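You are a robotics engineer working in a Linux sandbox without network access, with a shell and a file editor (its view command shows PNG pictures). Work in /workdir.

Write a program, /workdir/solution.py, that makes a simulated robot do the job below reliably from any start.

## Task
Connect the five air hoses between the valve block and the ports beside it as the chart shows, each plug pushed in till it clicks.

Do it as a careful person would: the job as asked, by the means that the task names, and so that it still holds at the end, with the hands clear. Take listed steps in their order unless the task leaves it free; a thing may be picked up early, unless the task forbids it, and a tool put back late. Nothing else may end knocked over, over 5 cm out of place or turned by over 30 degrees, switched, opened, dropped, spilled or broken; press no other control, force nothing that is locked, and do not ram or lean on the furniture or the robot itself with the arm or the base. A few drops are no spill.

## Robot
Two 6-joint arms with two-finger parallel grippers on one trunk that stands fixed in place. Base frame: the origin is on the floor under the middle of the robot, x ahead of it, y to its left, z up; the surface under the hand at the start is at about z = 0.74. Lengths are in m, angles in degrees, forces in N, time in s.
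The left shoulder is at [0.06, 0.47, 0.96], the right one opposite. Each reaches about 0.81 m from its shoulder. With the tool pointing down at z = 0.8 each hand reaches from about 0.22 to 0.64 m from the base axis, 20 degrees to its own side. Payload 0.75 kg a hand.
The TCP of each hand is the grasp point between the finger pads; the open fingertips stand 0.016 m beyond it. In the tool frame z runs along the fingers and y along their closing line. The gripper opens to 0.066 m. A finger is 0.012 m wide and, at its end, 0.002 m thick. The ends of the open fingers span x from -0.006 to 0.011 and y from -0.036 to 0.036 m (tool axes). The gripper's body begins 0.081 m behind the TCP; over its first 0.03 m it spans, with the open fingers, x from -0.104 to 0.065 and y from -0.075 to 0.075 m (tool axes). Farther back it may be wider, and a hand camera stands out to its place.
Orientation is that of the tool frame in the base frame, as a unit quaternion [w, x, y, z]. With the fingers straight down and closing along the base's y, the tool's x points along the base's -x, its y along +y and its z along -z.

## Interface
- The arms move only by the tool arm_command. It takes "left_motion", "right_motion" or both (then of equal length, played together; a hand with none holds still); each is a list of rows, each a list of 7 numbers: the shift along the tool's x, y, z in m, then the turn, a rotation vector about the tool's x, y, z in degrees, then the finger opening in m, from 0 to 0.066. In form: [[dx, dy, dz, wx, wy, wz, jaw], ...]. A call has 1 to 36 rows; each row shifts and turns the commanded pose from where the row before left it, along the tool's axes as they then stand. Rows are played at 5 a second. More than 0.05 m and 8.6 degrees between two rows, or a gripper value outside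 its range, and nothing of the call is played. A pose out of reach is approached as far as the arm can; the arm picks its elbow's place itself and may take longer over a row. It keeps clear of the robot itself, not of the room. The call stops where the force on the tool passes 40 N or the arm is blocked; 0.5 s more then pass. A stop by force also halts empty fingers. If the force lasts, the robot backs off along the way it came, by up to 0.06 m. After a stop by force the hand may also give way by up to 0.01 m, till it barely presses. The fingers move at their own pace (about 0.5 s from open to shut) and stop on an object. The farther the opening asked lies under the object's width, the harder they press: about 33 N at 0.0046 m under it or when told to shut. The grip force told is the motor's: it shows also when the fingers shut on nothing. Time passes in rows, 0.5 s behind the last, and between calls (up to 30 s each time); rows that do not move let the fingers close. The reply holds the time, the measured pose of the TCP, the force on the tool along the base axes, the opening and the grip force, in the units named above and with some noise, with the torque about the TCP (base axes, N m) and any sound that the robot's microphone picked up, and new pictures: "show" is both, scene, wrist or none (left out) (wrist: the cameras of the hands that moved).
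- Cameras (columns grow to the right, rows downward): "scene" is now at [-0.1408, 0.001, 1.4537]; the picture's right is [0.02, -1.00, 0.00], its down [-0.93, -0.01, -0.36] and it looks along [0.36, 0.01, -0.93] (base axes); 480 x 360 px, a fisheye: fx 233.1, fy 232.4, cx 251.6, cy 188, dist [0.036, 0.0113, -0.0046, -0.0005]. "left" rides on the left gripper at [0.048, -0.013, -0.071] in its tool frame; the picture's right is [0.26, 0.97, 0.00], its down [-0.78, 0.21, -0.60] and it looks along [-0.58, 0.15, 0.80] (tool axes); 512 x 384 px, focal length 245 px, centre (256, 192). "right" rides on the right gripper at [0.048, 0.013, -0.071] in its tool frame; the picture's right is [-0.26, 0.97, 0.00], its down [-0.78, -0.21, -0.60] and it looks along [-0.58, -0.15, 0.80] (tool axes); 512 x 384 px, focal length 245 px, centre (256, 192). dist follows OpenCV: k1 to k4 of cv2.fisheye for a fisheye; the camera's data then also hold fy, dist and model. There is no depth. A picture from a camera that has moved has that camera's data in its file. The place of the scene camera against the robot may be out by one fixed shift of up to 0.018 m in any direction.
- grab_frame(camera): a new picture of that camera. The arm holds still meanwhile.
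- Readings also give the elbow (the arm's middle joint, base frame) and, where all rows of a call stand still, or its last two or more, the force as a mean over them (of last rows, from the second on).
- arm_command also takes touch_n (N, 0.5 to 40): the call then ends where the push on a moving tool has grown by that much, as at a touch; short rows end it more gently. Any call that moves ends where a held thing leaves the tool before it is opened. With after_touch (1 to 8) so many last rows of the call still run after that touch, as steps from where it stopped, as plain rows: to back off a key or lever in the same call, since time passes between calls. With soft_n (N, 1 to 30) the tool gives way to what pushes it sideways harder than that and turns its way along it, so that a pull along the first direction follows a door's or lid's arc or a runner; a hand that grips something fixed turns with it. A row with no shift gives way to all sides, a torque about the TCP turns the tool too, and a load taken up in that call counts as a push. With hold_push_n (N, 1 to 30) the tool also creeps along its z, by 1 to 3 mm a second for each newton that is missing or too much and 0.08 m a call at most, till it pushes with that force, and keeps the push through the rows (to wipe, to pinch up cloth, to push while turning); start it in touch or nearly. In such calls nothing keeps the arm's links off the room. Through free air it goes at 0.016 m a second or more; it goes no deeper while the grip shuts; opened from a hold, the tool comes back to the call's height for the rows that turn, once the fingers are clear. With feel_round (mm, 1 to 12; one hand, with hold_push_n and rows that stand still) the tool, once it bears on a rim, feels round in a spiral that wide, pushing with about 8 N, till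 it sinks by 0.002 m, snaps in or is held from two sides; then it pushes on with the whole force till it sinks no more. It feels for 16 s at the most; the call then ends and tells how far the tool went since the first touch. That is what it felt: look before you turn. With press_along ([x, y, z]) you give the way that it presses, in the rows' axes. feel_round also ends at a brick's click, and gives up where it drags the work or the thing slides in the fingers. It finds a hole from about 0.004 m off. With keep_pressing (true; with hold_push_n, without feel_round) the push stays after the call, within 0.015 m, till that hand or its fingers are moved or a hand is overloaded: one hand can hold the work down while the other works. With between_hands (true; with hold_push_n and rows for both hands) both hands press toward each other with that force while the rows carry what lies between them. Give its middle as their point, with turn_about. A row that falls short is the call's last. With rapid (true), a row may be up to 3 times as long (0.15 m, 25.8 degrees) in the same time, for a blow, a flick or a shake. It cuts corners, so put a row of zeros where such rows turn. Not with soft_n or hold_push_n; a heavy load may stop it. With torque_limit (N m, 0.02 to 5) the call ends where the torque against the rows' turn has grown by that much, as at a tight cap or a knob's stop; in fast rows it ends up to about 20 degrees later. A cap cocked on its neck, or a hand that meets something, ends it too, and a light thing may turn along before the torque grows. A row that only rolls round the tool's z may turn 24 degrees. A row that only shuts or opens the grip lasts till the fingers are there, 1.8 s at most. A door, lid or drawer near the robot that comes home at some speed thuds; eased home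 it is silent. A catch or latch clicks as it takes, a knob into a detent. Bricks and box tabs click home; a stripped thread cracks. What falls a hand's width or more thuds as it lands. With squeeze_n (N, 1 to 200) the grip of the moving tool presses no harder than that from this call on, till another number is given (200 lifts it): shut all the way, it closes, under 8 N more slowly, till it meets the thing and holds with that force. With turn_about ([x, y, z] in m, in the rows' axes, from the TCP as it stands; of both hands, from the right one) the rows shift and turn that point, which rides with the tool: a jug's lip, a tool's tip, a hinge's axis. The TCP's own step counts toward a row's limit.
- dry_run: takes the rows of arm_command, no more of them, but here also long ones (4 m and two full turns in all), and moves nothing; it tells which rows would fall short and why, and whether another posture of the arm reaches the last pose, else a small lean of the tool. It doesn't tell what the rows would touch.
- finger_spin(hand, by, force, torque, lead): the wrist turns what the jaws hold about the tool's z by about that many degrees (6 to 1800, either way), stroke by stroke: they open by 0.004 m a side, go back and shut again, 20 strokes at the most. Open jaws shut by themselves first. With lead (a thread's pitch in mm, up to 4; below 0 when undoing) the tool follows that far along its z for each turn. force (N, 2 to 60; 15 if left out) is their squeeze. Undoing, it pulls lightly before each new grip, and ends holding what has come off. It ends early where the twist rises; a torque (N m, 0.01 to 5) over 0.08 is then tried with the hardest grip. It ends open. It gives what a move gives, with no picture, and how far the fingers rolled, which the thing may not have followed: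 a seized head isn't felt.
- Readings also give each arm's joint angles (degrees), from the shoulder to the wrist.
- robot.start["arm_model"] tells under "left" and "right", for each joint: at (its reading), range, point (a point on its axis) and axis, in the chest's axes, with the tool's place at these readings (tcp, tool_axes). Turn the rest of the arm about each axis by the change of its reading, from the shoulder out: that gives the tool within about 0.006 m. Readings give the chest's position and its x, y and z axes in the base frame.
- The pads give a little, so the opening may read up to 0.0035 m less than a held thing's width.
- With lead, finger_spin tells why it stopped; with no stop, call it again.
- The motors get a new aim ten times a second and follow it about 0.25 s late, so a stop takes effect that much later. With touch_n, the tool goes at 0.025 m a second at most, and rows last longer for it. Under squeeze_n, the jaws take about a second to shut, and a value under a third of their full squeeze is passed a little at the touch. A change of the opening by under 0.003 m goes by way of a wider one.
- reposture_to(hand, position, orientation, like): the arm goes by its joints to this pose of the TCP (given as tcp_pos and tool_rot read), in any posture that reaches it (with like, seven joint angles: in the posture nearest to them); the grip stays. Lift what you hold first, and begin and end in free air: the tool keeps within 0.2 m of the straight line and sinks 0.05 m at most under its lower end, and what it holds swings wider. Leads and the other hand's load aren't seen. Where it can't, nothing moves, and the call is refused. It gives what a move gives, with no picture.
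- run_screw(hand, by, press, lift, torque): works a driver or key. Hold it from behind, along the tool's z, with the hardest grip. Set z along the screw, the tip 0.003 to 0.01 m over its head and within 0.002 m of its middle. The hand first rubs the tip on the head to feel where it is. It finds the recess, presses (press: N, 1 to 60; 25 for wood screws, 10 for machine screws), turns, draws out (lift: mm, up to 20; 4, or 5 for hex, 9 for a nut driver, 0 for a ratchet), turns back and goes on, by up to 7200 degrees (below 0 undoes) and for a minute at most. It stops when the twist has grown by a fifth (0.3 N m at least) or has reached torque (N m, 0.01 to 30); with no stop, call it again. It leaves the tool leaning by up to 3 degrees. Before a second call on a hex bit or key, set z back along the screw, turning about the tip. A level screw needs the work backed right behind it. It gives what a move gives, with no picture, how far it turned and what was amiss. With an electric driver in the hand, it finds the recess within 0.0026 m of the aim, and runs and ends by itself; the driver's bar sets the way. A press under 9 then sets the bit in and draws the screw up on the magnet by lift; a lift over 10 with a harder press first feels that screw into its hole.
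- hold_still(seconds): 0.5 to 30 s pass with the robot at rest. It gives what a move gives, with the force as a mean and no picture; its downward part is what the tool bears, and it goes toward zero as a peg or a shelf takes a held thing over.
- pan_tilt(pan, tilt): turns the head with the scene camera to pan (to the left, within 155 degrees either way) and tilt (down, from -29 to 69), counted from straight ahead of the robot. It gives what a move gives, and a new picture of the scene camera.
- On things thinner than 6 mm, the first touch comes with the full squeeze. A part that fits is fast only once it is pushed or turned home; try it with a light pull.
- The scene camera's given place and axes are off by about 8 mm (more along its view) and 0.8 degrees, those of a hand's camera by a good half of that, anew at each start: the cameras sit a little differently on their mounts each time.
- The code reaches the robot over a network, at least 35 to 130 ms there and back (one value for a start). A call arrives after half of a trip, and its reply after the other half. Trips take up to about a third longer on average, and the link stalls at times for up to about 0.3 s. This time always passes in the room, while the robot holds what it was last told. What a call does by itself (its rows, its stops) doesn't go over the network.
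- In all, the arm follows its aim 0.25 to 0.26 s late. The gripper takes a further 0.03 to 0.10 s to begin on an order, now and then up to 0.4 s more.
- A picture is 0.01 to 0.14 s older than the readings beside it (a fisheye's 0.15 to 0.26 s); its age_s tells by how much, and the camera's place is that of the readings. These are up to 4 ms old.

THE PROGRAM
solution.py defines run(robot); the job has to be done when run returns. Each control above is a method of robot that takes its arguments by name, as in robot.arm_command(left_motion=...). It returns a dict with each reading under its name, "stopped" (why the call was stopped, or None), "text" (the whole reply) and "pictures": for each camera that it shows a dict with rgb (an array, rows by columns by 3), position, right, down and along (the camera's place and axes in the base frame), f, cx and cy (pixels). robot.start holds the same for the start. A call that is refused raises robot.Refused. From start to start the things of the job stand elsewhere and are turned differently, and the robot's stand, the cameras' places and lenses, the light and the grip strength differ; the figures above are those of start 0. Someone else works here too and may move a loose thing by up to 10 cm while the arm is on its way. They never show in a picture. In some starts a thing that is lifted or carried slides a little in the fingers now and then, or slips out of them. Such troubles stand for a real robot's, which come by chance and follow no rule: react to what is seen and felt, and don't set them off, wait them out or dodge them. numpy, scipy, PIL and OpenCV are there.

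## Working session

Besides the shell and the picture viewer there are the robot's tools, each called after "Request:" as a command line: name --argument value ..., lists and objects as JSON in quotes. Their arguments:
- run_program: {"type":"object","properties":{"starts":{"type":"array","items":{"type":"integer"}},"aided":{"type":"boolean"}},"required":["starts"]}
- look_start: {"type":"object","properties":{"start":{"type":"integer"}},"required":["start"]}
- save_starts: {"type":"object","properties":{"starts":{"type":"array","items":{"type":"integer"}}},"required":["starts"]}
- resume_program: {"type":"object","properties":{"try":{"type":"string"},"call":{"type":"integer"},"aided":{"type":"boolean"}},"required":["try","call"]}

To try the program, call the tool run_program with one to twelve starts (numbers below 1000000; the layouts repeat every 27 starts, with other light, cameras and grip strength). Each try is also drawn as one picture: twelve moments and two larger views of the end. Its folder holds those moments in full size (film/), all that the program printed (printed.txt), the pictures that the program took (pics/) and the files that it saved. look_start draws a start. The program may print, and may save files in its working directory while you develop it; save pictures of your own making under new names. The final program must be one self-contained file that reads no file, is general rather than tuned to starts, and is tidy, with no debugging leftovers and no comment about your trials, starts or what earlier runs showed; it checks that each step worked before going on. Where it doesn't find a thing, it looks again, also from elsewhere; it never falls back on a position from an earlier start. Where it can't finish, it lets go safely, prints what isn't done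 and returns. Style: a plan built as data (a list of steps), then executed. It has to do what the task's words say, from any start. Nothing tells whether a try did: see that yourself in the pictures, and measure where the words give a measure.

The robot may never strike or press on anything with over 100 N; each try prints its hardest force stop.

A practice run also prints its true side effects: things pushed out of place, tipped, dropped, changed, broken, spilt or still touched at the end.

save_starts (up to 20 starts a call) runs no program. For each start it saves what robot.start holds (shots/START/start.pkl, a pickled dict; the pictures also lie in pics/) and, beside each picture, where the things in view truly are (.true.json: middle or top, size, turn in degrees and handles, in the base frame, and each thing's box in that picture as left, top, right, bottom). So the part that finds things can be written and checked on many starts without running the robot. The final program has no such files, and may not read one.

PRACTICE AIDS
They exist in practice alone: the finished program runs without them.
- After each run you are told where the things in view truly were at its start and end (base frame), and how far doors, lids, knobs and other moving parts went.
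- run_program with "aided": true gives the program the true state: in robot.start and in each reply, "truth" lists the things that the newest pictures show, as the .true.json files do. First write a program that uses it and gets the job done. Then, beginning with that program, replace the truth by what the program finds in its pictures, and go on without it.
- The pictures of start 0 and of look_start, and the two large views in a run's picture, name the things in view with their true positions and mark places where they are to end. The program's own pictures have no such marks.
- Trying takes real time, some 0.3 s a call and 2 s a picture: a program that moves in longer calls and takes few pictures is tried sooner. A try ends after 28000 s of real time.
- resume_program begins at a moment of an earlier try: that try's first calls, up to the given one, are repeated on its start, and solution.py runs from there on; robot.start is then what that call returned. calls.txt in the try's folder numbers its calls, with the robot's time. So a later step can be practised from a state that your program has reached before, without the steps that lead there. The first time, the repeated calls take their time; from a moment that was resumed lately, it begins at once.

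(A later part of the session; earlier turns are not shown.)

View /workdir/v/a.png

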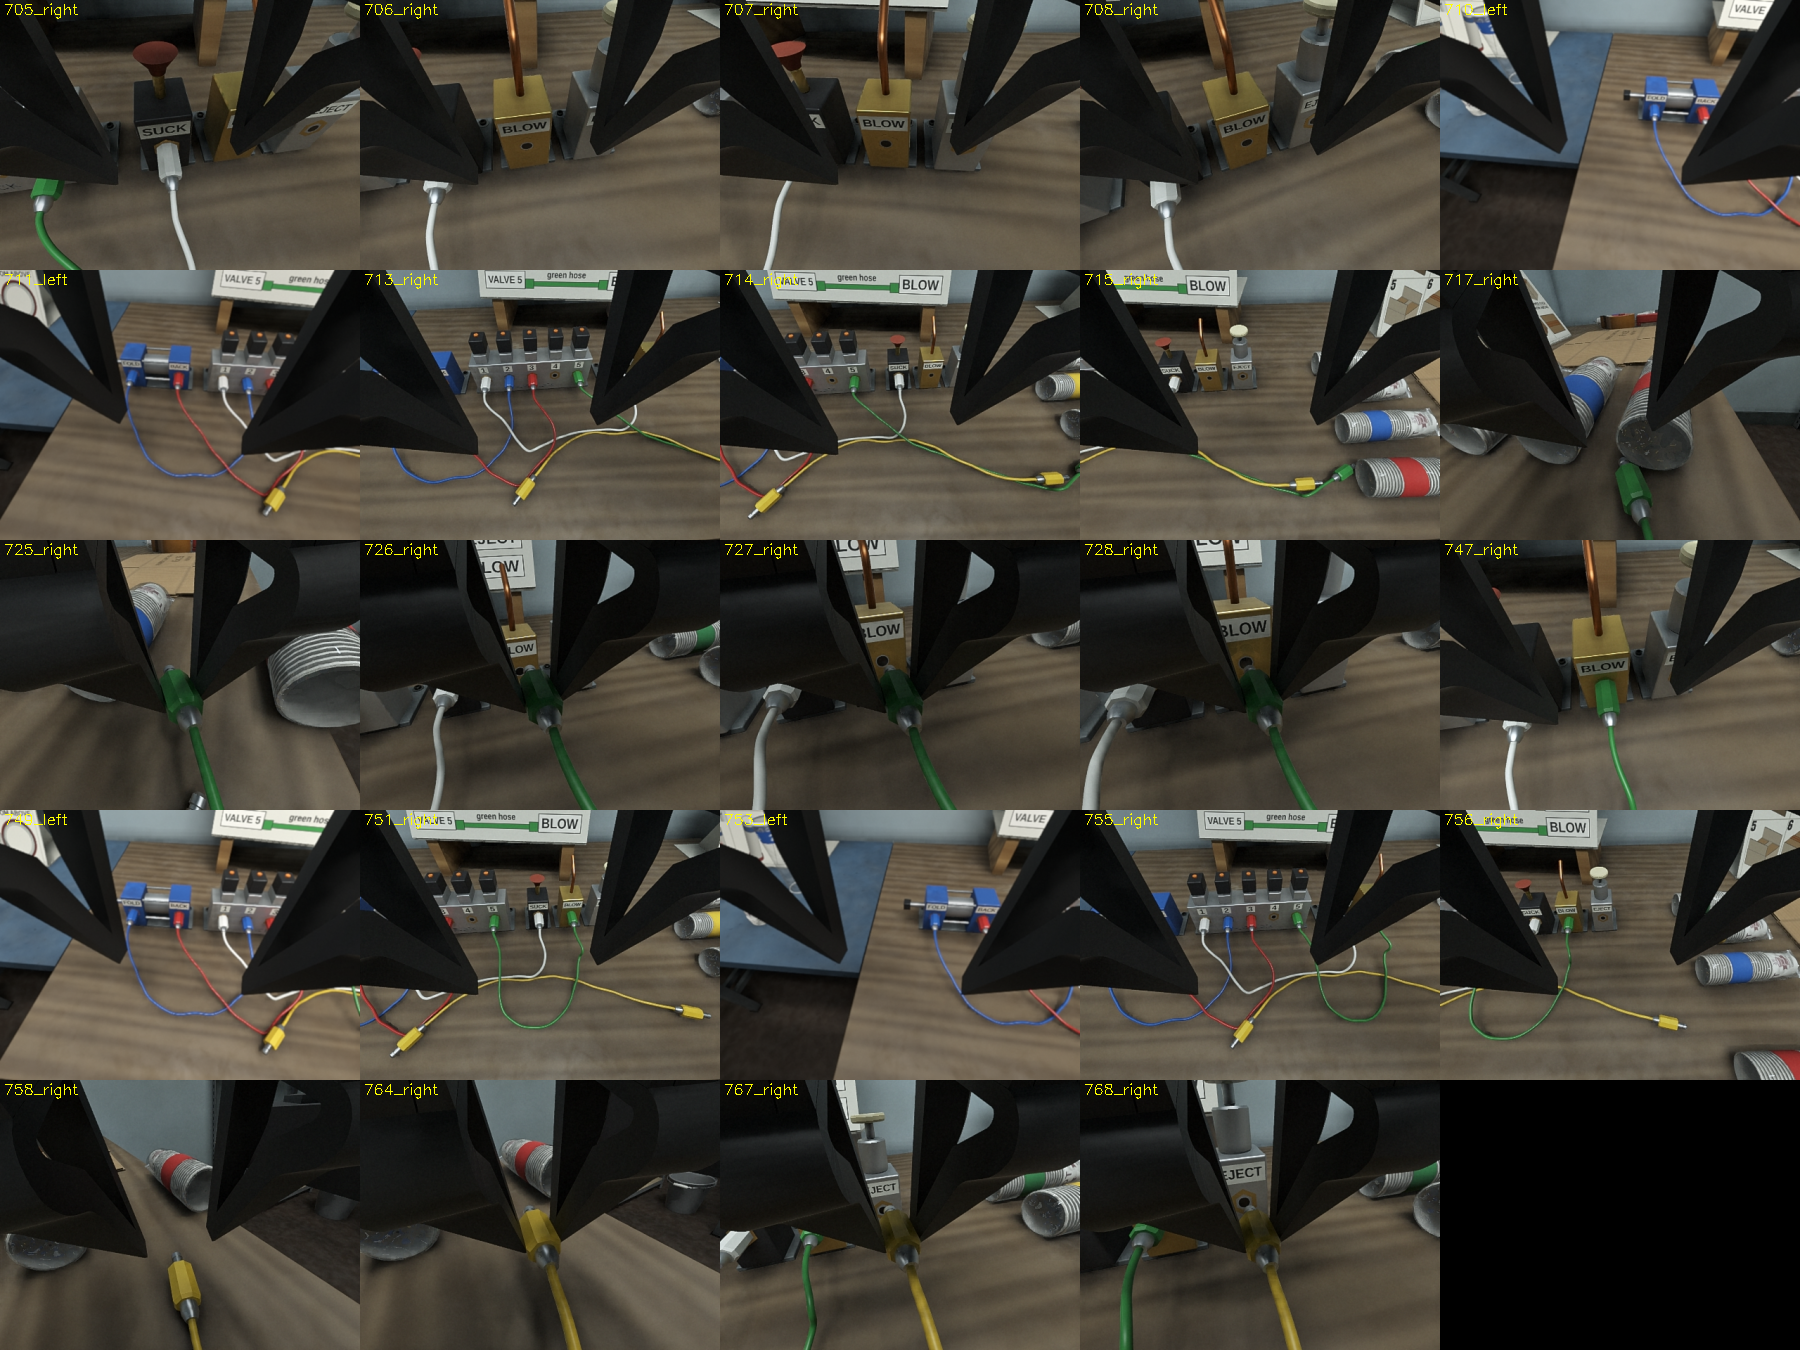

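```bash
cd /workdir && wc -l src/*.py && cmp solution.py final_038.py && echo same && cat src/g_room.py
```

```text
  122 src/a_head.py
  135 src/b_view.py
   33 src/c_fingers.py
  120 src/d_panel.py
  220 src/e_plug.py
   85 src/e_sheet.py
  191 src/f_hand.py
   34 src/g_cal.py
   77 src/g_room.py
  270 src/h_cell.py
  583 src/i_job.py
 1870 total
same


# ---------------------------------------------------------------- room for the gripper

# Boxes (low corner, high corner) in the frame of the row of ports: the blocks, and what stands on them.
FIXTURE = [([0, y - half, -PORT_HEIGHT], [0.05, y + half, FACE_HIGH])
           for y, half in ((0.22, 0.065), (0, 0.115), (-0.175, 0.02), (-0.24, 0.02), (-0.305, 0.02))]
FIXTURE += [([0.01, -0.105, FACE_HIGH], [0.05, 0.105, 0.088]), ([0.008, -0.32, FACE_HIGH], [0.04, -0.16, 0.095]),
            ([0.012, 0.285, -0.012], [0.04, 0.325, 0.014])]
# The front (x) and the top (z) of the trunk's beam, with the berth that the robot gives it.
TRUNK = (0.185, 0.87)
# Where a plug's middle is held, in the tool frame.
SEAT = np.array([0.003, 0.0, 0.008])
# Sections through a finger: z, least x, most x, thickness.
FINGER_SECTIONS = np.array([[0.0156, -0.0026, 0.0078, 0.002], [-0.002, -0.009, 0.011, 0.010],
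                            [-0.02, -0.016, 0.0142, 0.018], [-0.032, -0.02, 0.019, 0.023],
                            [-0.043, -0.022, 0.0235, 0.027], [-0.06, -0.026, 0.0235, 0.03]])
GRIPPER_BODY = np.r_[lattice((0.035, 0.0175), (0.075, 0.025), (0.015, 0.015)) + [0, 0, -0.096],
                     lattice((0.084, 0.021), (0.025, 0.025), (0.015, 0.015)) + [-0.02, 0, -0.096]]


def finger_hull(opening):
    """Points on the edges and backs of both fingers; the first four are the corners of their tips."""
    return np.array([[x, side * (opening / 2 + y), z] for z, low, high, thick in FINGER_SECTIONS
                     for x, y in ((low, thick), (high, thick), ((low + high) / 2, thick), (low, 0))
                     for side in (1, -1)])


def seated_box(port):
    return port_place(port) - [0.04, PLUG_RADIUS, PLUG_RADIUS], port_place(port) + [0, PLUG_RADIUS, PLUG_RADIUS]


def clearance(tool, opening, boxes):
    """The least gap between the gripper and the boxes; the body is given a wider berth than the fingers."""
    low, high = np.array(boxes, float).transpose(1, 0, 2)
    gaps = []
    for points, berth in ((finger_hull(opening), 0), (GRIPPER_BODY, 0.003)):
        points = tool(points)[:, None]
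        out = np.maximum(low - points, points - high)
        gaps.append((np.linalg.norm(np.maximum(out, 0), axis=2) + np.minimum(out.max(2), 0)).min() - berth)
    return min(gaps)


def trunk_gap(tool):
    """By how much the gripper stays before or over the trunk."""
    return (tool(np.r_[GRIPPER_BODY, finger_hull(0.03)])[:, ::2] - TRUNK).max(1).min()


def bulge(port, plug):
    """How far from the faces a hose swings out between its port and its other plug (in the ports' frame)."""
    t, start = np.linspace(0, 1, 17)[:, None], port_place(port) + X * (TAIL[0, 0] - BODY[-1, 0])
    chord = start + (plug(X * TAIL[0, 0]) - start) * t ** 2 * (3 - 2 * t)
    curves = chord - np.linspace(0, 1.5, 16)[:, None, None] * t * (1 - t) * ((1 - t) * X + t * plug.R[:, 0])
    return np.interp(HOSE_LENGTH, np.linalg.norm(np.diff(curves, axis=1), axis=2).sum(1), -curves[..., 0].min(1))


def level(plug):
    """The plug's pose without its roll."""
    nose = plug.R[:, 0]
    side = unit(np.cross(Z, nose))
    return Pose(plug.p, np.c_[nose, side, np.cross(nose, side)])


class Grasp:
    """One way for a hand to take hold of a plug, or a piece of hose, that lies on the table."""

    def __init__(self, hand, thing, radius, table, flip, pitch, lean, play):
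        self.hand, self.radius, self.flip, self.pitch, self.lean = hand, radius, flip, pitch, lean
        self.play, self.jaw = play, 2 * radius + play
        thing = level(thing)
        R = thing.R @ attitude(flip, pitch, lean)
        self.up = thing.R @ attitude(flip, 0, lean) @ -Z
        self.held = Pose(SEAT, attitude(flip, pitch).T)
        tool, floor = Pose(thing.p - R @ SEAT, R), min(thing.p[2] - PLUG_RADIUS, table + 0.001) - 0.0005
        lifts = (max(0, floor - tool(finger_hull(opening))[:, 2].min()) for opening in (self.jaw, 2 * radius))
        self.open, self.shut = (tool.shifted(self.up * lift / self.up[2]) for lift in lifts)
        self.above = self.open.shifted(self.up * 0.045)
```

```bash
cd /workdir && cat src/i_job.py
```

```text
# ---------------------------------------------------------------- the job

# Distances from the faces between which loose things are safe: nearer, they would end up under
# the connected plugs; farther out, or too far to the left, they might slide over the table's edge.
FRONT_ZONE, EDGE_ZONE, LEFT_ZONE = 0.07, 0.252, 0.365
CARRY_HEIGHT = TABLE + 0.072
# The way to a port: (gap before it, height over it) of the plug's tip at each look.
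APPROACH = [(0.055, 0.033), (0.025, 0.008), (0.012, 0.001)]
# Where the left camera sees a plug's tip that is in line with its port; the right one sees the mirror image.
TIP_BIAS = np.array([0, -0.0004, 0.0007])
# How deep the tip of a plug goes into its port, and by how much it may be seen short of that.
HOME_DEPTH, HOME_PLAY = 0.013, 0.0007
MOST_FORCE, MOST_TUG = 33, 18
HOVER_JAW, HOSE_JAW, PULL = 0.036, 0.0025, 0.05
# How far connected hoses arch out from the faces, how far a plug trails behind the carried one,
# and how far to the right and left a hose may be drawn.
ARCH_REACH, TRAIL, DRAW_LIMITS = 0.21, 0.50, (-0.45, 0.40)


class Job(Bench):
    """The handling of the plugs."""

    def __init__(self, robot):
        super().__init__(robot)
        self.troubles = (Stuck, robot.Refused, ValueError, cv2.error)
        self.holder, self.held, self.handled, self.marks = None, None, False, {}
        self.misses, self.drags, self.chance = 0, 0, np.random.default_rng(0)

    def mating(self, panel, port, held, roll, gap, rise=0.0):
        """The tool's pose that holds the plug's tip `gap` before a port."""
        return panel * Pose(port_place(port) - TIP + [-gap, 0, rise], turn(X * roll)) * held.inv()

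    def best_roll(self, hand, port, held):
        """The cost and the roll of the easiest way to push a plug, held so, into a port."""
        options = []
        for roll in (0, -10, 10, -20, 20, -30, 30):
            home, before = (self.mating(self.panel, port, held, roll, *at) for at in ((-HOME_DEPTH, 0), APPROACH[0]))
            ease, room = min(hand.ease(home), hand.ease(before) + 3), self.clearance(home, 0.024)
            if ease > 0 and room > 0:
                options.append((0.03 * abs(roll) + 0.3 * max(0, 7 - ease) + 300 * max(0, 0.004 - room), roll))
        return min(options, default=(np.inf, 0))

    def twists_hose(self, grasp, port, side):
        """Whether the wrist would have to turn the plug the wrong way round to face the port."""
        hand, roll = grasp.hand, self.best_roll(grasp.hand, port, grasp.held)[1]
        goal = self.mating(self.panel, port, grasp.held, roll, *APPROACH[0])
        path = np.linspace(hand.joints_for(goal), hand.joints_for(grasp.shut), 10)
        noses = np.array([(hand.pose_at(q) * grasp.held).R[:, 0] for q in path])
        heading = np.unwrap([heading_of(nose) for nose in noses], period=360)[-1]
        return not -100 < heading * side < 260 or np.abs(noses[:, 2]).max() > 0.7

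    def grasps(self, thing, radius=PLUG_RADIUS, goal=None, like=None):
        """Ways to take a thing as (cost, fit for the goal, grasp), the best first.

        A goal is a port with the side on which the hose is to leave it. With `like`, only ways near that grasp."""
        styles, leans = product(self.hands, (0, 180), (22, 32, 42, 10, 0, -12)), np.arange(-32, 33, 8)
        if like:
            styles, leans = [(like.hand, like.flip, like.pitch)], like.lean + np.arange(-8, 9, 4)
        elif radius == HOSE_RADIUS:
            styles = product(self.hands, (0, 180), (0, 18, -12))
        options = []
        for hand, flip, pitch in styles:
            onward = np.inf
            if goal and not flip and pitch > 15:
                onward = self.best_roll(hand, goal[0], Pose(SEAT, attitude(0, pitch).T))[0]
            for lean, play in product(leans, (0.013, 0.007)):
                grasp = Grasp(hand, thing, radius, self.table, flip, pitch, lean, play)
                room = min(self.clearance(grasp.open, grasp.jaw), self.clearance(grasp.above, HOVER_JAW) * 3 - 0.012)
                if room < -0.008 and not like:
                    continue
                ease = min(hand.ease(grasp.open), hand.ease(grasp.above) + 2) + (3 if like else 0)
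                cost = 0.06 * abs(lean) + 0.02 * abs(pitch - (22 if onward < np.inf else 5)) + flip / 360
                cost += 130 * (0.013 - play) + 0.25 * max(0, 7 - ease) + 400 * (max(0, 0.004 - room) + max(0, -room))
                if ease > 0:
                    options.append([cost + (min(onward, 4) if goal else 0), onward < np.inf, grasp])
        for option in sorted(options, key=lambda option: option[0]):
            if option[1]:
                if not self.twists_hose(option[2], *goal):
                    break
                option[:2] = option[0] + 4, False
        return sorted(options, key=lambda option: option[0])

    def choose(self, options):
        """The cheapest of (cost, ...); after misses, one of the nearly cheapest, so that the next try differs."""
        if not options:
            raise Stuck("no hand can get at the plug")
        return min(options, key=lambda option: option[0] + min(self.misses, 3) * self.chance.random())[1:]

    def hover(self, colour, thing, radius, goal=None):
        """Brings a hand over a plug or a piece of hose, till a close look finds it where it was expected."""
        spot = self.spot_plug if radius == PLUG_RADIUS else self.spot_hose
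        for _ in range(3):
            fit, grasp = self.choose(self.grasps(thing, radius, goal))
            grasp.hand.anchor()
            view = self.travel(grasp.hand, grasp.above, grasp.up, jaw=HOVER_JAW, look=True)
            before, thing = thing, spot(view, colour, thing)
            if np.linalg.norm(thing.p - before.p) < 0.015 and thing.R[:, 0] @ before.R[:, 0] > 0.95:
                return view, thing, fit, self.choose(self.grasps(thing, radius, like=grasp))[1]
        raise Stuck(f"the {colour} hose was not seen twice in the same place")

    def close_on(self, colour, grasp, held, slide=None):
        """Lowers the open fingers round a thing, shuts them and lifts it, after a slide if one is given.

        The fingers come in to a plug's flanks while still above the hoses on the table, and slide down along them."""
        hand, width = grasp.hand, 2 * grasp.radius
        above, beside = (grasp.open.shifted(grasp.up * lift) for lift in (width + 0.004, max(0, width - 0.01)))
        hand.go(above, jaw=grasp.jaw, pace=0.3)
        hand.settle(above, grasp.play / 5, grasp.up)
        hand.go(beside, pace=0.07, touch=15)
        short = (hand.pose.p - beside.p) @ grasp.up
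        if short > 0.006:
            raise Stuck("something is in the fingers' way")
        if grasp.radius == PLUG_RADIUS:
            hand.grip(width + 0.002)
            push, lift = Z * 0, -0.001
        else:
            push, lift = Z * -3, max(short, 0) - 0.001
        hand.go(grasp.shut.shifted(grasp.up * lift), jaw=width + 0.002, pace=0.07, push=push, free=False)
        if (hand.pose.p - grasp.shut.p) @ grasp.up > 0.002:
            hand.go(hand.pose.shifted(grasp.up * 0.0003), push=push, free=False)
        self.holder, self.held = hand, held
        hand.grip(0 if grasp.radius == PLUG_RADIUS else HOSE_JAW)
        self.check_grip()
        if hand.opening > width + 0.001:
            raise Stuck("the fingers did not close on the thing alone")
        if slide is not None:
            hand.go(hand.pose.shifted(slide), pace=0.25)
        cramped = self.clearance(hand.pose, width) < 0.012
        view = hand.go(hand.pose.shifted(Z * 0.018 - X * 0.03 if cramped else grasp.up * 0.025), pace=0.3, look=True)
        self.check_grip()
        if self.misses < 5 and pinched_share(view, set(self.taken.values()) - {colour}) > 0.09:
            raise Stuck("a connected hose lies between the fingers")
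        return view

    def overhang(self, view, colour, thing):
        """How much of the room round a thing is taken up by other hoses that are connected, low or arching."""
        height = np.clip(0.4 * (self.panel.inv()(thing.p)[0] + 0.16), 0, 0.018)
        return crowding(view, view.masks, set(self.taken.values()) - {colour}, thing, height)

    def overreach(self, colour, plug, moved):
        """How much farther into the edge zones a hose would be pushed if one of its plugs were moved so."""
        far = max(self.last_seen[colour] + [plug], key=lambda other: np.linalg.norm(other.p - plug.p))
        ports, reaches = [port for port, taken in self.taken.items() if taken == colour], []
        for pose in (plug, moved):
            push = max(0, np.linalg.norm(far.p - plug.p) - np.linalg.norm(far.p - pose.p))
            x, y, _ = self.panel.inv()([far(X * push), pose(X * -0.09)]).T
            loose = np.r_[-x - EDGE_ZONE, y - LEFT_ZONE]
            reaches.append(bulge(ports[0], self.panel.inv() * pose) - EDGE_ZONE if ports else loose)
        return max(0, np.max(reaches[1] - np.maximum(reaches[0], 0)))

    def slide_for(self, view, colour, plug, grasp):
        """The shift that draws a plug's nose from under another hose; None if there is no need or no room."""
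        nose, slide = plug * Pose(TIP), Z * 0.004 - unit(plug.R[:, 0] * [1, 1, 0]) * 0.03
        crossed = (crowding(view, view.masks, set(TINTS) - {colour}, nose) > 0.15
                   or self.overhang(view, colour, nose) > 0.04)
        after = grasp.shut.shifted(slide)
        free = grasp.hand.ease(after) > 0 and self.clearance(after, 0.016) > 0.002
        return slide if crossed and free and self.overreach(colour, plug, plug.shifted(slide)) < 0.005 else None

    def is_covered(self, view, colour, plug):
        """Whether the fingers would catch another hose with this plug."""
        return (bare_share(view, colour, plug) < 0.9 or crowding(view, view.masks, set(TINTS) - {colour}, plug) > 0.22
                or (self.panel.inv()(plug.p)[0] > -0.15 and self.overhang(view, colour, plug) > 0.06))

    def pick(self, colour, plug, goal=None):
        """Lifts a plug, and tells whether it is held well enough for the goal.

        One that lies under a hose or against a block, or has been missed twice, is taken by its own hose."""
        if self.drags >= self.misses // 2 and self.grasps(plug):
            view, plug, fit, grasp = self.hover(colour, plug, PLUG_RADIUS, goal)
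            room = self.clearance(grasp.open, grasp.jaw)
            drags_first = 3 if self.is_covered(view, colour, plug) else 2 * (room < 0 or abs(grasp.lean) > 25)
            if room > -0.003 and self.drags >= self.misses // 2 + drags_first:
                view = self.close_on(colour, grasp, grasp.held, self.slide_for(view, colour, plug, grasp))
                held, met = track_held(view, colour, grasp.held, 0.008)
                if met < 0.33:
                    return False
                if bare_share(view, colour, view.tool * held) < 0.9 - 0.04 * self.misses:
                    raise Stuck("another hose lies between the fingers")
                self.held = held
                return fit and self.holds_well(goal[0])
        self.pick_by_hose(colour, plug)
        return False

    def free_pull(self, space, colour, plug, piece):
        """The shift that pulls a piece of hose away from its plug: short of connected hoses and of the edge zone."""
        shifts = np.linspace(0, unit((piece.p - plug.p) * [1, 1, 0]) * PULL, 11)
        room = space[self.cell_of(self.panel.inv()(piece.p + shifts))]
        safe = [self.overreach(colour, plug, plug.shifted(shift)) < 0.005 for shift in shifts]
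        return shifts[np.logical_and.accumulate((room >= min(room[0], 0.008)) & safe)][-1] * (room[0] > 0)

    def pick_by_hose(self, colour, plug):
        """Takes a free piece of hose near a plug, and pulls the plug back by it."""
        self.drags += 1
        plug = Pose([*plug.p[:2], self.table + PLUG_RADIUS], turn(Z * heading_of(plug.R[:, 0])))
        behind = plug(X * -0.04)
        x, y, _ = self.panel.inv()(behind - Y * 0.02 * np.sign(behind[1]))
        view = self.look_down((np.clip(x - 0.08, -0.25, -0.12), y, 0.12))
        pieces = [item for item in self.hose_near(view, colour, behind, 0.14) if plug.inv()(item[1].p)[0] < -0.028]
        space, options = self.space_from(set(self.taken.values()) - {colour}), []
        for crowded, piece in sorted(pieces, key=lambda item: np.linalg.norm(item[1].p - behind))[:10]:
            alone = sum(np.linalg.norm(piece.p - other.p) < 0.025 for _, other in pieces) < 2
            hemmed = max(0, 0.03 - space[self.cell_of(self.panel.inv()(piece.p))])
            hemmed += PULL - np.linalg.norm(self.free_pull(space, colour, plug, piece))
            cost = 30 * np.linalg.norm(piece.p - behind) + 25 * crowded + 60 * hemmed + alone
            options += [(cost + more, piece) for more, _, _ in self.grasps(piece, HOSE_RADIUS)[:1]]
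        _, piece, _, grasp = self.hover(colour, *self.choose(options), HOSE_RADIUS)
        self.close_on(colour, grasp, grasp.shut.inv() * plug)
        hand = grasp.hand
        x, y, z = self.panel.inv()(hand.pose.p + self.free_pull(space, colour, plug, piece))
        pose = Pose(self.panel([np.clip(x, -0.25, -0.06), y, z]), hand.pose.R)
        if hand.ease(pose) > -3:
            hand.go(pose, pace=0.4)
            self.check_grip()

    def check_grip(self):
        hand = self.holder
        if hand.squeeze < 1 or (hand.opening < 0.011 and not hand.jaw):
            raise Stuck("the fingers do not hold the thing")

    def holds_well(self, port):
        """Whether the plug sits deep enough between the pads, and so that the hand can bring it home."""
        tip = self.held.inv()(finger_hull(0)[:4].mean(0))
        return tip[2] < -0.002 and abs(tip[0]) < 0.011 and self.best_roll(self.holder, port, self.held)[0] < np.inf

    def carry(self, pose, height, **options):
        """Brings the held plug to a tool pose, at a height and clear of the blocks."""
        hand, via = self.holder, []
        for end in (hand.pose, pose):
            x, y, _ = self.panel.inv()(end.p)
            via.append([*self.panel([min(x, -0.08), y, 0])[:2], max(height, end.p[2])])
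        view = hand.go(pose, via, pace=0.6, **options)
        self.check_grip()
        if np.linalg.norm(hand.pose.p - pose.p) > 0.015:
            raise Stuck("the hose is caught")
        return view

    def is_fenced_off(self, plug, goal):
        """Whether connected hoses arch over the way from a plug back to its port, so that it would hook them."""
        (x, y, _), home, side = self.panel.inv()(plug.p), port_place(goal[0])[1], goal[1]
        return x > -ARCH_REACH and any(0 < (port_place(port)[1] - home) * side < (y - home) * side + 0.03
                                       for port in self.taken)

    def draw_through(self, trailing, goal):
        """Pulls the held plug aside till the one that trails behind it has slid in front of its own port.

        That one is steered inside or outside the line on which the connected hoses come down on the table."""
< truncated lines 250-282 >
...  return [pose for _, pose in sorted(options, key=lambda option: option[0])]

    def sprung_back(self, place, plug):
        """Where a plug that is laid down turned comes to lie as its hose turns it back; the farther after misses."""
        most = min(40 * self.misses, 50)
        swing = np.clip(heading_of(place.R.T @ plug.R[:, 0]), -most, most)
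        return place * Pose(X * -0.04, turn(Z * swing)) * Pose(X * 0.04)

    def set_down(self, colour, goal=None):
        """Lays the held plug on a free place, from which it can be taken for the goal if there is one."""
        hand, held = self.holder, self.held
        plug, options = hand.pose * held, []
        for place in self.free_places(colour, plug, goal[1] if goal else 0):
            if any(np.linalg.norm(place.p - other.p) < 0.06 and place.R[:, 0] @ other.R[:, 0] > 0.9
                   for _, other, _ in options):
                continue
            tools = [place * Pose(Z * 0.004, turn(X * lean)) * held.inv() for lean in (0, -15, 15)]
            tools = [tool for tool in tools if hand.ease(tool) > 0 and abs(hand.joints_for(tool)[5] - hand.q[5]) < 200]
            if tools:
                onward = self.grasps(self.sprung_back(place, plug), goal=goal)[:1] if goal else []
                options.append((min([cost for cost, fit, _ in onward if fit], default=np.inf), place, tools[0]))
                if not goal or options[-1][0] < 3:
                    break
        if not options:
            raise Stuck("there is no free place for the plug")
        _, place, tool = min(options, key=lambda option: option[0])
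        near = np.linalg.norm(place.p - plug.p) < 0.13 and (hand.jaw or not self.taken)
        height = TABLE + (0.05 if hand.jaw else 0.035) if near else CARRY_HEIGHT
        self.carry(tool.shifted(Z * 0.02), height, touch=MOST_TUG if hand.jaw and self.taken else None)
        hand.go(tool, pace=0.1, touch=10)
        self.last_seen[colour] = self.last_seen[colour] + [place]
        self.release(Z * 0.04)

    def release(self, retreat):
        hand, self.holder, self.handled = self.holder, None, True
        hand.grip(hand.opening + 0.011)
        hand.go(hand.pose.shifted(retreat), pace=0.4, free=False)

    def aim_at(self, view, colour, port, panel):
        """Measures anew where the plug sits in the fingers and, past it, where the port is."""
        held, met = track_held(view, colour, self.held, 0.005)
        if met > 0.35:
            self.held = held
        hide(view, view.tool * self.held, lathe(PROFILE, 8))
        for taken in self.taken:
            hide(view, panel * Pose(port_place(taken) - X * BODY[-1, 0]), lathe(PROFILE[:7], 8))
        seen, met = track_panel(view, panel, 0.005, [0.002] * 3 + [0.5] * 3, self.taken)
        return seen.shifted(TIP_BIAS * [1, self.holder.side, 1]) if met > 0.35 else panel

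    def tip_at(self, panel, port):
        """Where the held plug's tip is, from the mouth of a port."""
        return (panel.inv() * self.holder.pose * self.held)(TIP) - port_place(port)

    def lean_in(self, *pushes):
        """Pushes the held plug along its port with one force after the other, and eases off."""
        hand, inward = self.holder, self.panel.R[:, 0]
        for push in pushes:
            if np.linalg.norm(hand.force) < MOST_FORCE:
                hand.go(hand.pose.shifted(inward * 0.002), push=inward * push, free=False)
        hand.go(hand.pose, free=False)

    def feed(self, panel, port, roll):
        """Feeds the held plug into a port in short steps. Tells whether it clicked.

        Where it makes no way, the push grows and the tip feels round."""
        hand, inward, stalls = self.holder, panel.R[:, 0], 0
        for _ in range(30):
            tip = self.tip_at(panel, port)
            depth = tip[0] + 0.003
            if tip[0] < -0.002 and np.hypot(*tip[1:]) > 0.0012:
                depth = min(depth, -0.003)
            push = min(2.0 * stalls, 20 if tip[0] > 0.003 else 5)
            nudge = turn(X * 140 * stalls) @ Z * min(0.0005 * stalls, 0.001 if tip[0] > 0.003 else 0.002)
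            hand.go(self.mating(panel, port, self.held, roll, -depth).shifted(panel.R @ nudge),
                    push=inward * push, free=depth < -0.001)
            if hand.clicked:
                self.lean_in(max(push + 3, 11))
                return True
            stalls += tip[0] > -0.002 and self.tip_at(panel, port)[0] < tip[0] + 0.0012
            if stalls > (12 if tip[0] > 0.003 else 7) or np.linalg.norm(hand.force) > MOST_FORCE:
                break
        self.lean_in()
        return False

    def push_home(self, colour, port):
        """Brings the held plug to a port and pushes it in. Tells whether it clicked; if not, it is still held."""
        hand, panel = self.holder, self.panel
        roll = self.best_roll(hand, port, self.held)[1]

        def before(gap, rise=0.0):
            return self.mating(panel, port, self.held, roll, gap, rise)

        panel = self.aim_at(self.carry(before(*APPROACH[0]), CARRY_HEIGHT, look=True), colour, port, panel)
        for _ in range(3):
            for gap, rise in APPROACH[1:]:
                if not self.holds_well(port):
                    return False
                panel = self.aim_at(hand.go(before(gap, rise), pace=0.3, look=True), colour, port, panel)
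            if self.feed(panel, port, roll):
                return True
            for pull in (0, 3, 6, 9, 12):
                if self.tip_at(panel, port)[0] > -0.003:
                    hand.go(before(0.006 - self.tip_at(panel, port)[0]), push=panel.R[:, 0] * -pull, free=False)
            self.check_grip()
            panel = self.aim_at(hand.go(before(0.012), pace=0.2, look=True), colour, port, panel)
        return False

    def connect_end(self, colour, ports):
        """Takes one of the loose plugs of a hose to its port, or at least to a better place."""
        left, right = sorted(ports, key=lambda port: -port_place(port)[1])
        goals = [goal for goal in ((left, 1), (right, -1)) if goal[0] not in self.taken]
        plugs, trailing = sorted(self.last_seen[colour], key=lambda plug: -plug.p[1]), None
        if len(plugs) == 2:
            # The end goes first that frees the other one, or else draws the hose out rather than bunching it up.
            merits = [self.is_fenced_off(plugs[1 - end], goals[1 - end])
                      + np.linalg.norm(self.panel(port_place(goals[end][0])) - plugs[1 - end].p) for end in (0, 1)]
            end = int(np.argmax(merits) + self.misses // 4) % 2
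            plug, goal, trailing = plugs[end], goals[end], (plugs[1 - end], goals[1 - end])
        else:
            plug, hose = plugs[0], self.cells[self.cover[colour]]
            goal = goals[-1 if (hose[:, 1] > self.panel.inv()(plug.p)[1]).sum() > len(hose) / 2 else 0]
        ready = self.pick(colour, plug, goal)
        if ready and trailing and self.is_fenced_off(*trailing):
            self.draw_through(*trailing)
        if ready and self.push_home(colour, goal[0]):
            self.taken[goal[0]], self.misses, self.drags = colour, 0, 0
            self.last_seen[colour].remove(plug)
            self.leave_seated()
            self.check_port(goal[0])
        else:
            self.set_down(colour, goal)
            self.misses += 0.5

    def leave_seated(self):
        self.release((self.holder.pose * self.held).R[:, 2] * 0.035 - X * 0.012)

    def look_at_port(self, port, limit):
        """Looks steeply down on a connected port, from more sides where its plug seems to stand out near the limit.

        Tells how far it stands out, or None if it is not there."""
        place, outs = self.panel(port_place(port) + Z * 0.05), []
        hand = self.hands[int(place[1] < 0)]
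        for yaw in np.multiply((-5, -18, 8), hand.side):
            poses = (Pose(place - turn(Z * yaw) @ X * (0.026 + 0.0005 * (pitch + abs(yaw))), attitude(yaw, pitch))
                     for pitch in range(0, 40, 5))
            pose = next((pose for pose in poses if hand.ease(pose) > 0 and self.clearance(pose, WIDE) > 0.006), None)
            if pose:
                seen = self.plug_in_port(self.travel(hand, pose, jaw=WIDE, look=True), self.taken[port], port)
                outs += [seen[1]] if seen else []
            if outs and np.mean(outs) < limit - HOME_PLAY / 3:
                break
        return np.median(outs) if outs else None

    def push_again(self, port, out):
        """Takes hold of a plug that has crept out of its port, and pushes it home."""
        holds = [(hand, Pose(SEAT, attitude(0, pitch).T)) for hand, pitch in product(self.hands, (22, 32, 42))]
        options = [(*self.best_roll(hand, port, held), hand, held) for hand, held in holds]
        roll, hand, held = self.choose([option for option in options if option[0] < np.inf])

        def round_plug(panel, gap, lift):
            return self.mating(panel, port, held * Pose(Z * -lift), roll, out - HOME_DEPTH + gap)

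        view = self.travel(hand, round_plug(self.panel, 0.012, 0.04), unit(Z - X), jaw=0.029, look=True)
        panel, out = self.plug_in_port(view, self.taken[port], port) or (self.panel, out)
        hand.settle(round_plug(panel, 0.002, 0.02), 0.002, Z)
        hand.go(round_plug(panel, 0.001, 0), pace=0.07, touch=15)
        self.holder, self.held = hand, held
        hand.grip(0)
        if hand.opening > 0.011:
            self.lean_in(3, 7, 11, 14, 16)
        self.leave_seated()

    def check_port(self, port):
        """Sees to it that a connected plug is home. One that has left its port counts as loose again.

        How it looks right after a push is the mark by which it is judged later on."""
        limit = self.marks.get(port, 0) + HOME_PLAY
        for tries_left in (2, 1, 0):
            out = self.look_at_port(port, limit)
            if out is None or out < limit or not tries_left:
                break
            self.marks.pop(port, None)
            self.push_again(port, max(out, 0))
            limit = 2 * HOME_PLAY
        if out is None or out > HOME_DEPTH / 2:
            del self.taken[port]
            self.marks.pop(port, None)
        else:
            self.marks.setdefault(port, np.clip(out, -2 * HOME_PLAY, HOME_PLAY))

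    def let_go(self):
        """Lays down what a hand may still hold, right where it is, and opens."""
        hand = self.holder
        if hand is None:
            return
        if hand.opening > 0.002 and hand.pose.p[2] > TABLE + 0.025:
            back = self.panel.R[:, 0] * min(0, -0.1 - self.panel.inv()(hand.pose.p)[0])
            for shift in (back, Z * (TABLE + 0.022 - hand.pose.p[2])):
                if hand.ease(hand.pose.shifted(shift)) > -8:
                    hand.go(hand.pose.shifted(shift), pace=0.15, touch=12)
        self.release(hand.pose.R[:, 2] * -0.03)

    def attempt(self, action, *arguments):
        """Runs an action; after trouble, leaves the hands empty for the next one."""
        try:
            action(*arguments)
            return True
        except self.troubles as trouble:
            print(f"  trouble: {trouble}")
            self.misses += 1
            if action != self.let_go:
                self.attempt(self.let_go)
            return False

    def draw_back(self, colour, plug):
        self.pick(colour, plug)
        self.set_down(colour)
        self.misses, self.drags = 0, 0

    def gather(self):
        """Draws the plugs that lie close before the blocks, or at the table's edge, onto the open table."""
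        for _ in range(5):
            near = [(colour, plug) for colour, plugs in self.survey(list(TINTS)).items() for plug in plugs
                    if not FRONT_ZONE < -self.panel.inv()(plug.p)[0] < EDGE_ZONE]
            if not near:
                return
            for colour, plug in sorted(near, key=lambda item: item[1].p[0]):
                self.attempt(self.draw_back, colour, plug)
        raise Stuck("a plug may still lie close to the blocks or the edge")

    def bring_out(self, colour, ports):
        """Draws a plug that cannot be seen into the open by its hose."""
        plug = self.hose_end(colour, port_place(max(ports, key=self.taken.__contains__)))
        if plug is None:
            raise Stuck(f"the {colour} hose is not to be seen")
        self.pick_by_hose(colour, plug)
        self.set_down(colour)
        self.misses += 1

    def connect(self, colour, *ports):
        self.misses, self.drags = 0, 0
        for _ in range(14):
            if self.loose_count(colour) and self.misses < 7 and self.attempt(self.survey, [colour]):
                self.attempt(self.connect_end if self.last_seen[colour] else self.bring_out, colour, ports)
                self.mend()
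        if self.loose_count(colour):
            raise Stuck(f"the {colour} hose is not connected")

    def mend(self):
        """Where a plug was heard to pop out of its port, puts it back before more hoses come to lie over it."""
        if any(hand.popped for hand in self.hands):
            for hand in self.hands:
                hand.popped = False
            done = [line for line in self.lines if not self.loose_count(line[0])]
            self.check_ports()
            for line in done:
                self.attempt(self.connect, *line)

    def check_ports(self):
        """Looks at every connected port, unless no hose has been handled since this was last done."""
        if self.handled:
            self.handled = False
            for port in PORT_NAMES:
                if port in self.taken:
                    self.attempt(self.check_port, port)

    def withdraw(self):
        self.let_go()
        for hand in self.hands:
            self.park(hand)


# ---------------------------------------------------------------- the plan

# Steps are (action, arguments, whether the rest depends on it).
PREPARATION = [("find_panel", (), True), ("calibrate", ("right",), True), ("calibrate", ("left",), True),
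               ("read_chart", (), True), ("gather", (), False)]


def work_plan(lines):
    """Connects the chart's lines from left to right and checks them; later rounds make good what is amiss."""
    lines = sorted(lines, key=lambda line: -min(port_place(port)[1] for port in line[1:]))
    return ([("connect", line, False) for line in lines] + [("check_ports", (), False)]) * 3


def execute(job, plan):
    for action, arguments, essential in plan:
        if not job.attempt(getattr(job, action), *arguments) and essential:
            return False
    return True


def run(robot):
    job = Job(robot)
    if execute(job, PREPARATION):
        execute(job, work_plan(job.lines))
    else:
        print("NOT done: no hose is connected")
    job.attempt(job.withdraw)
    for colour, *ports in job.lines:
        missing = " and ".join(port for port in ports if job.taken.get(port) != colour)
        print(f"{colour} hose: " + (f"NOT connected to {missing}" if missing else f"joins {' and '.join(ports)}"))
```

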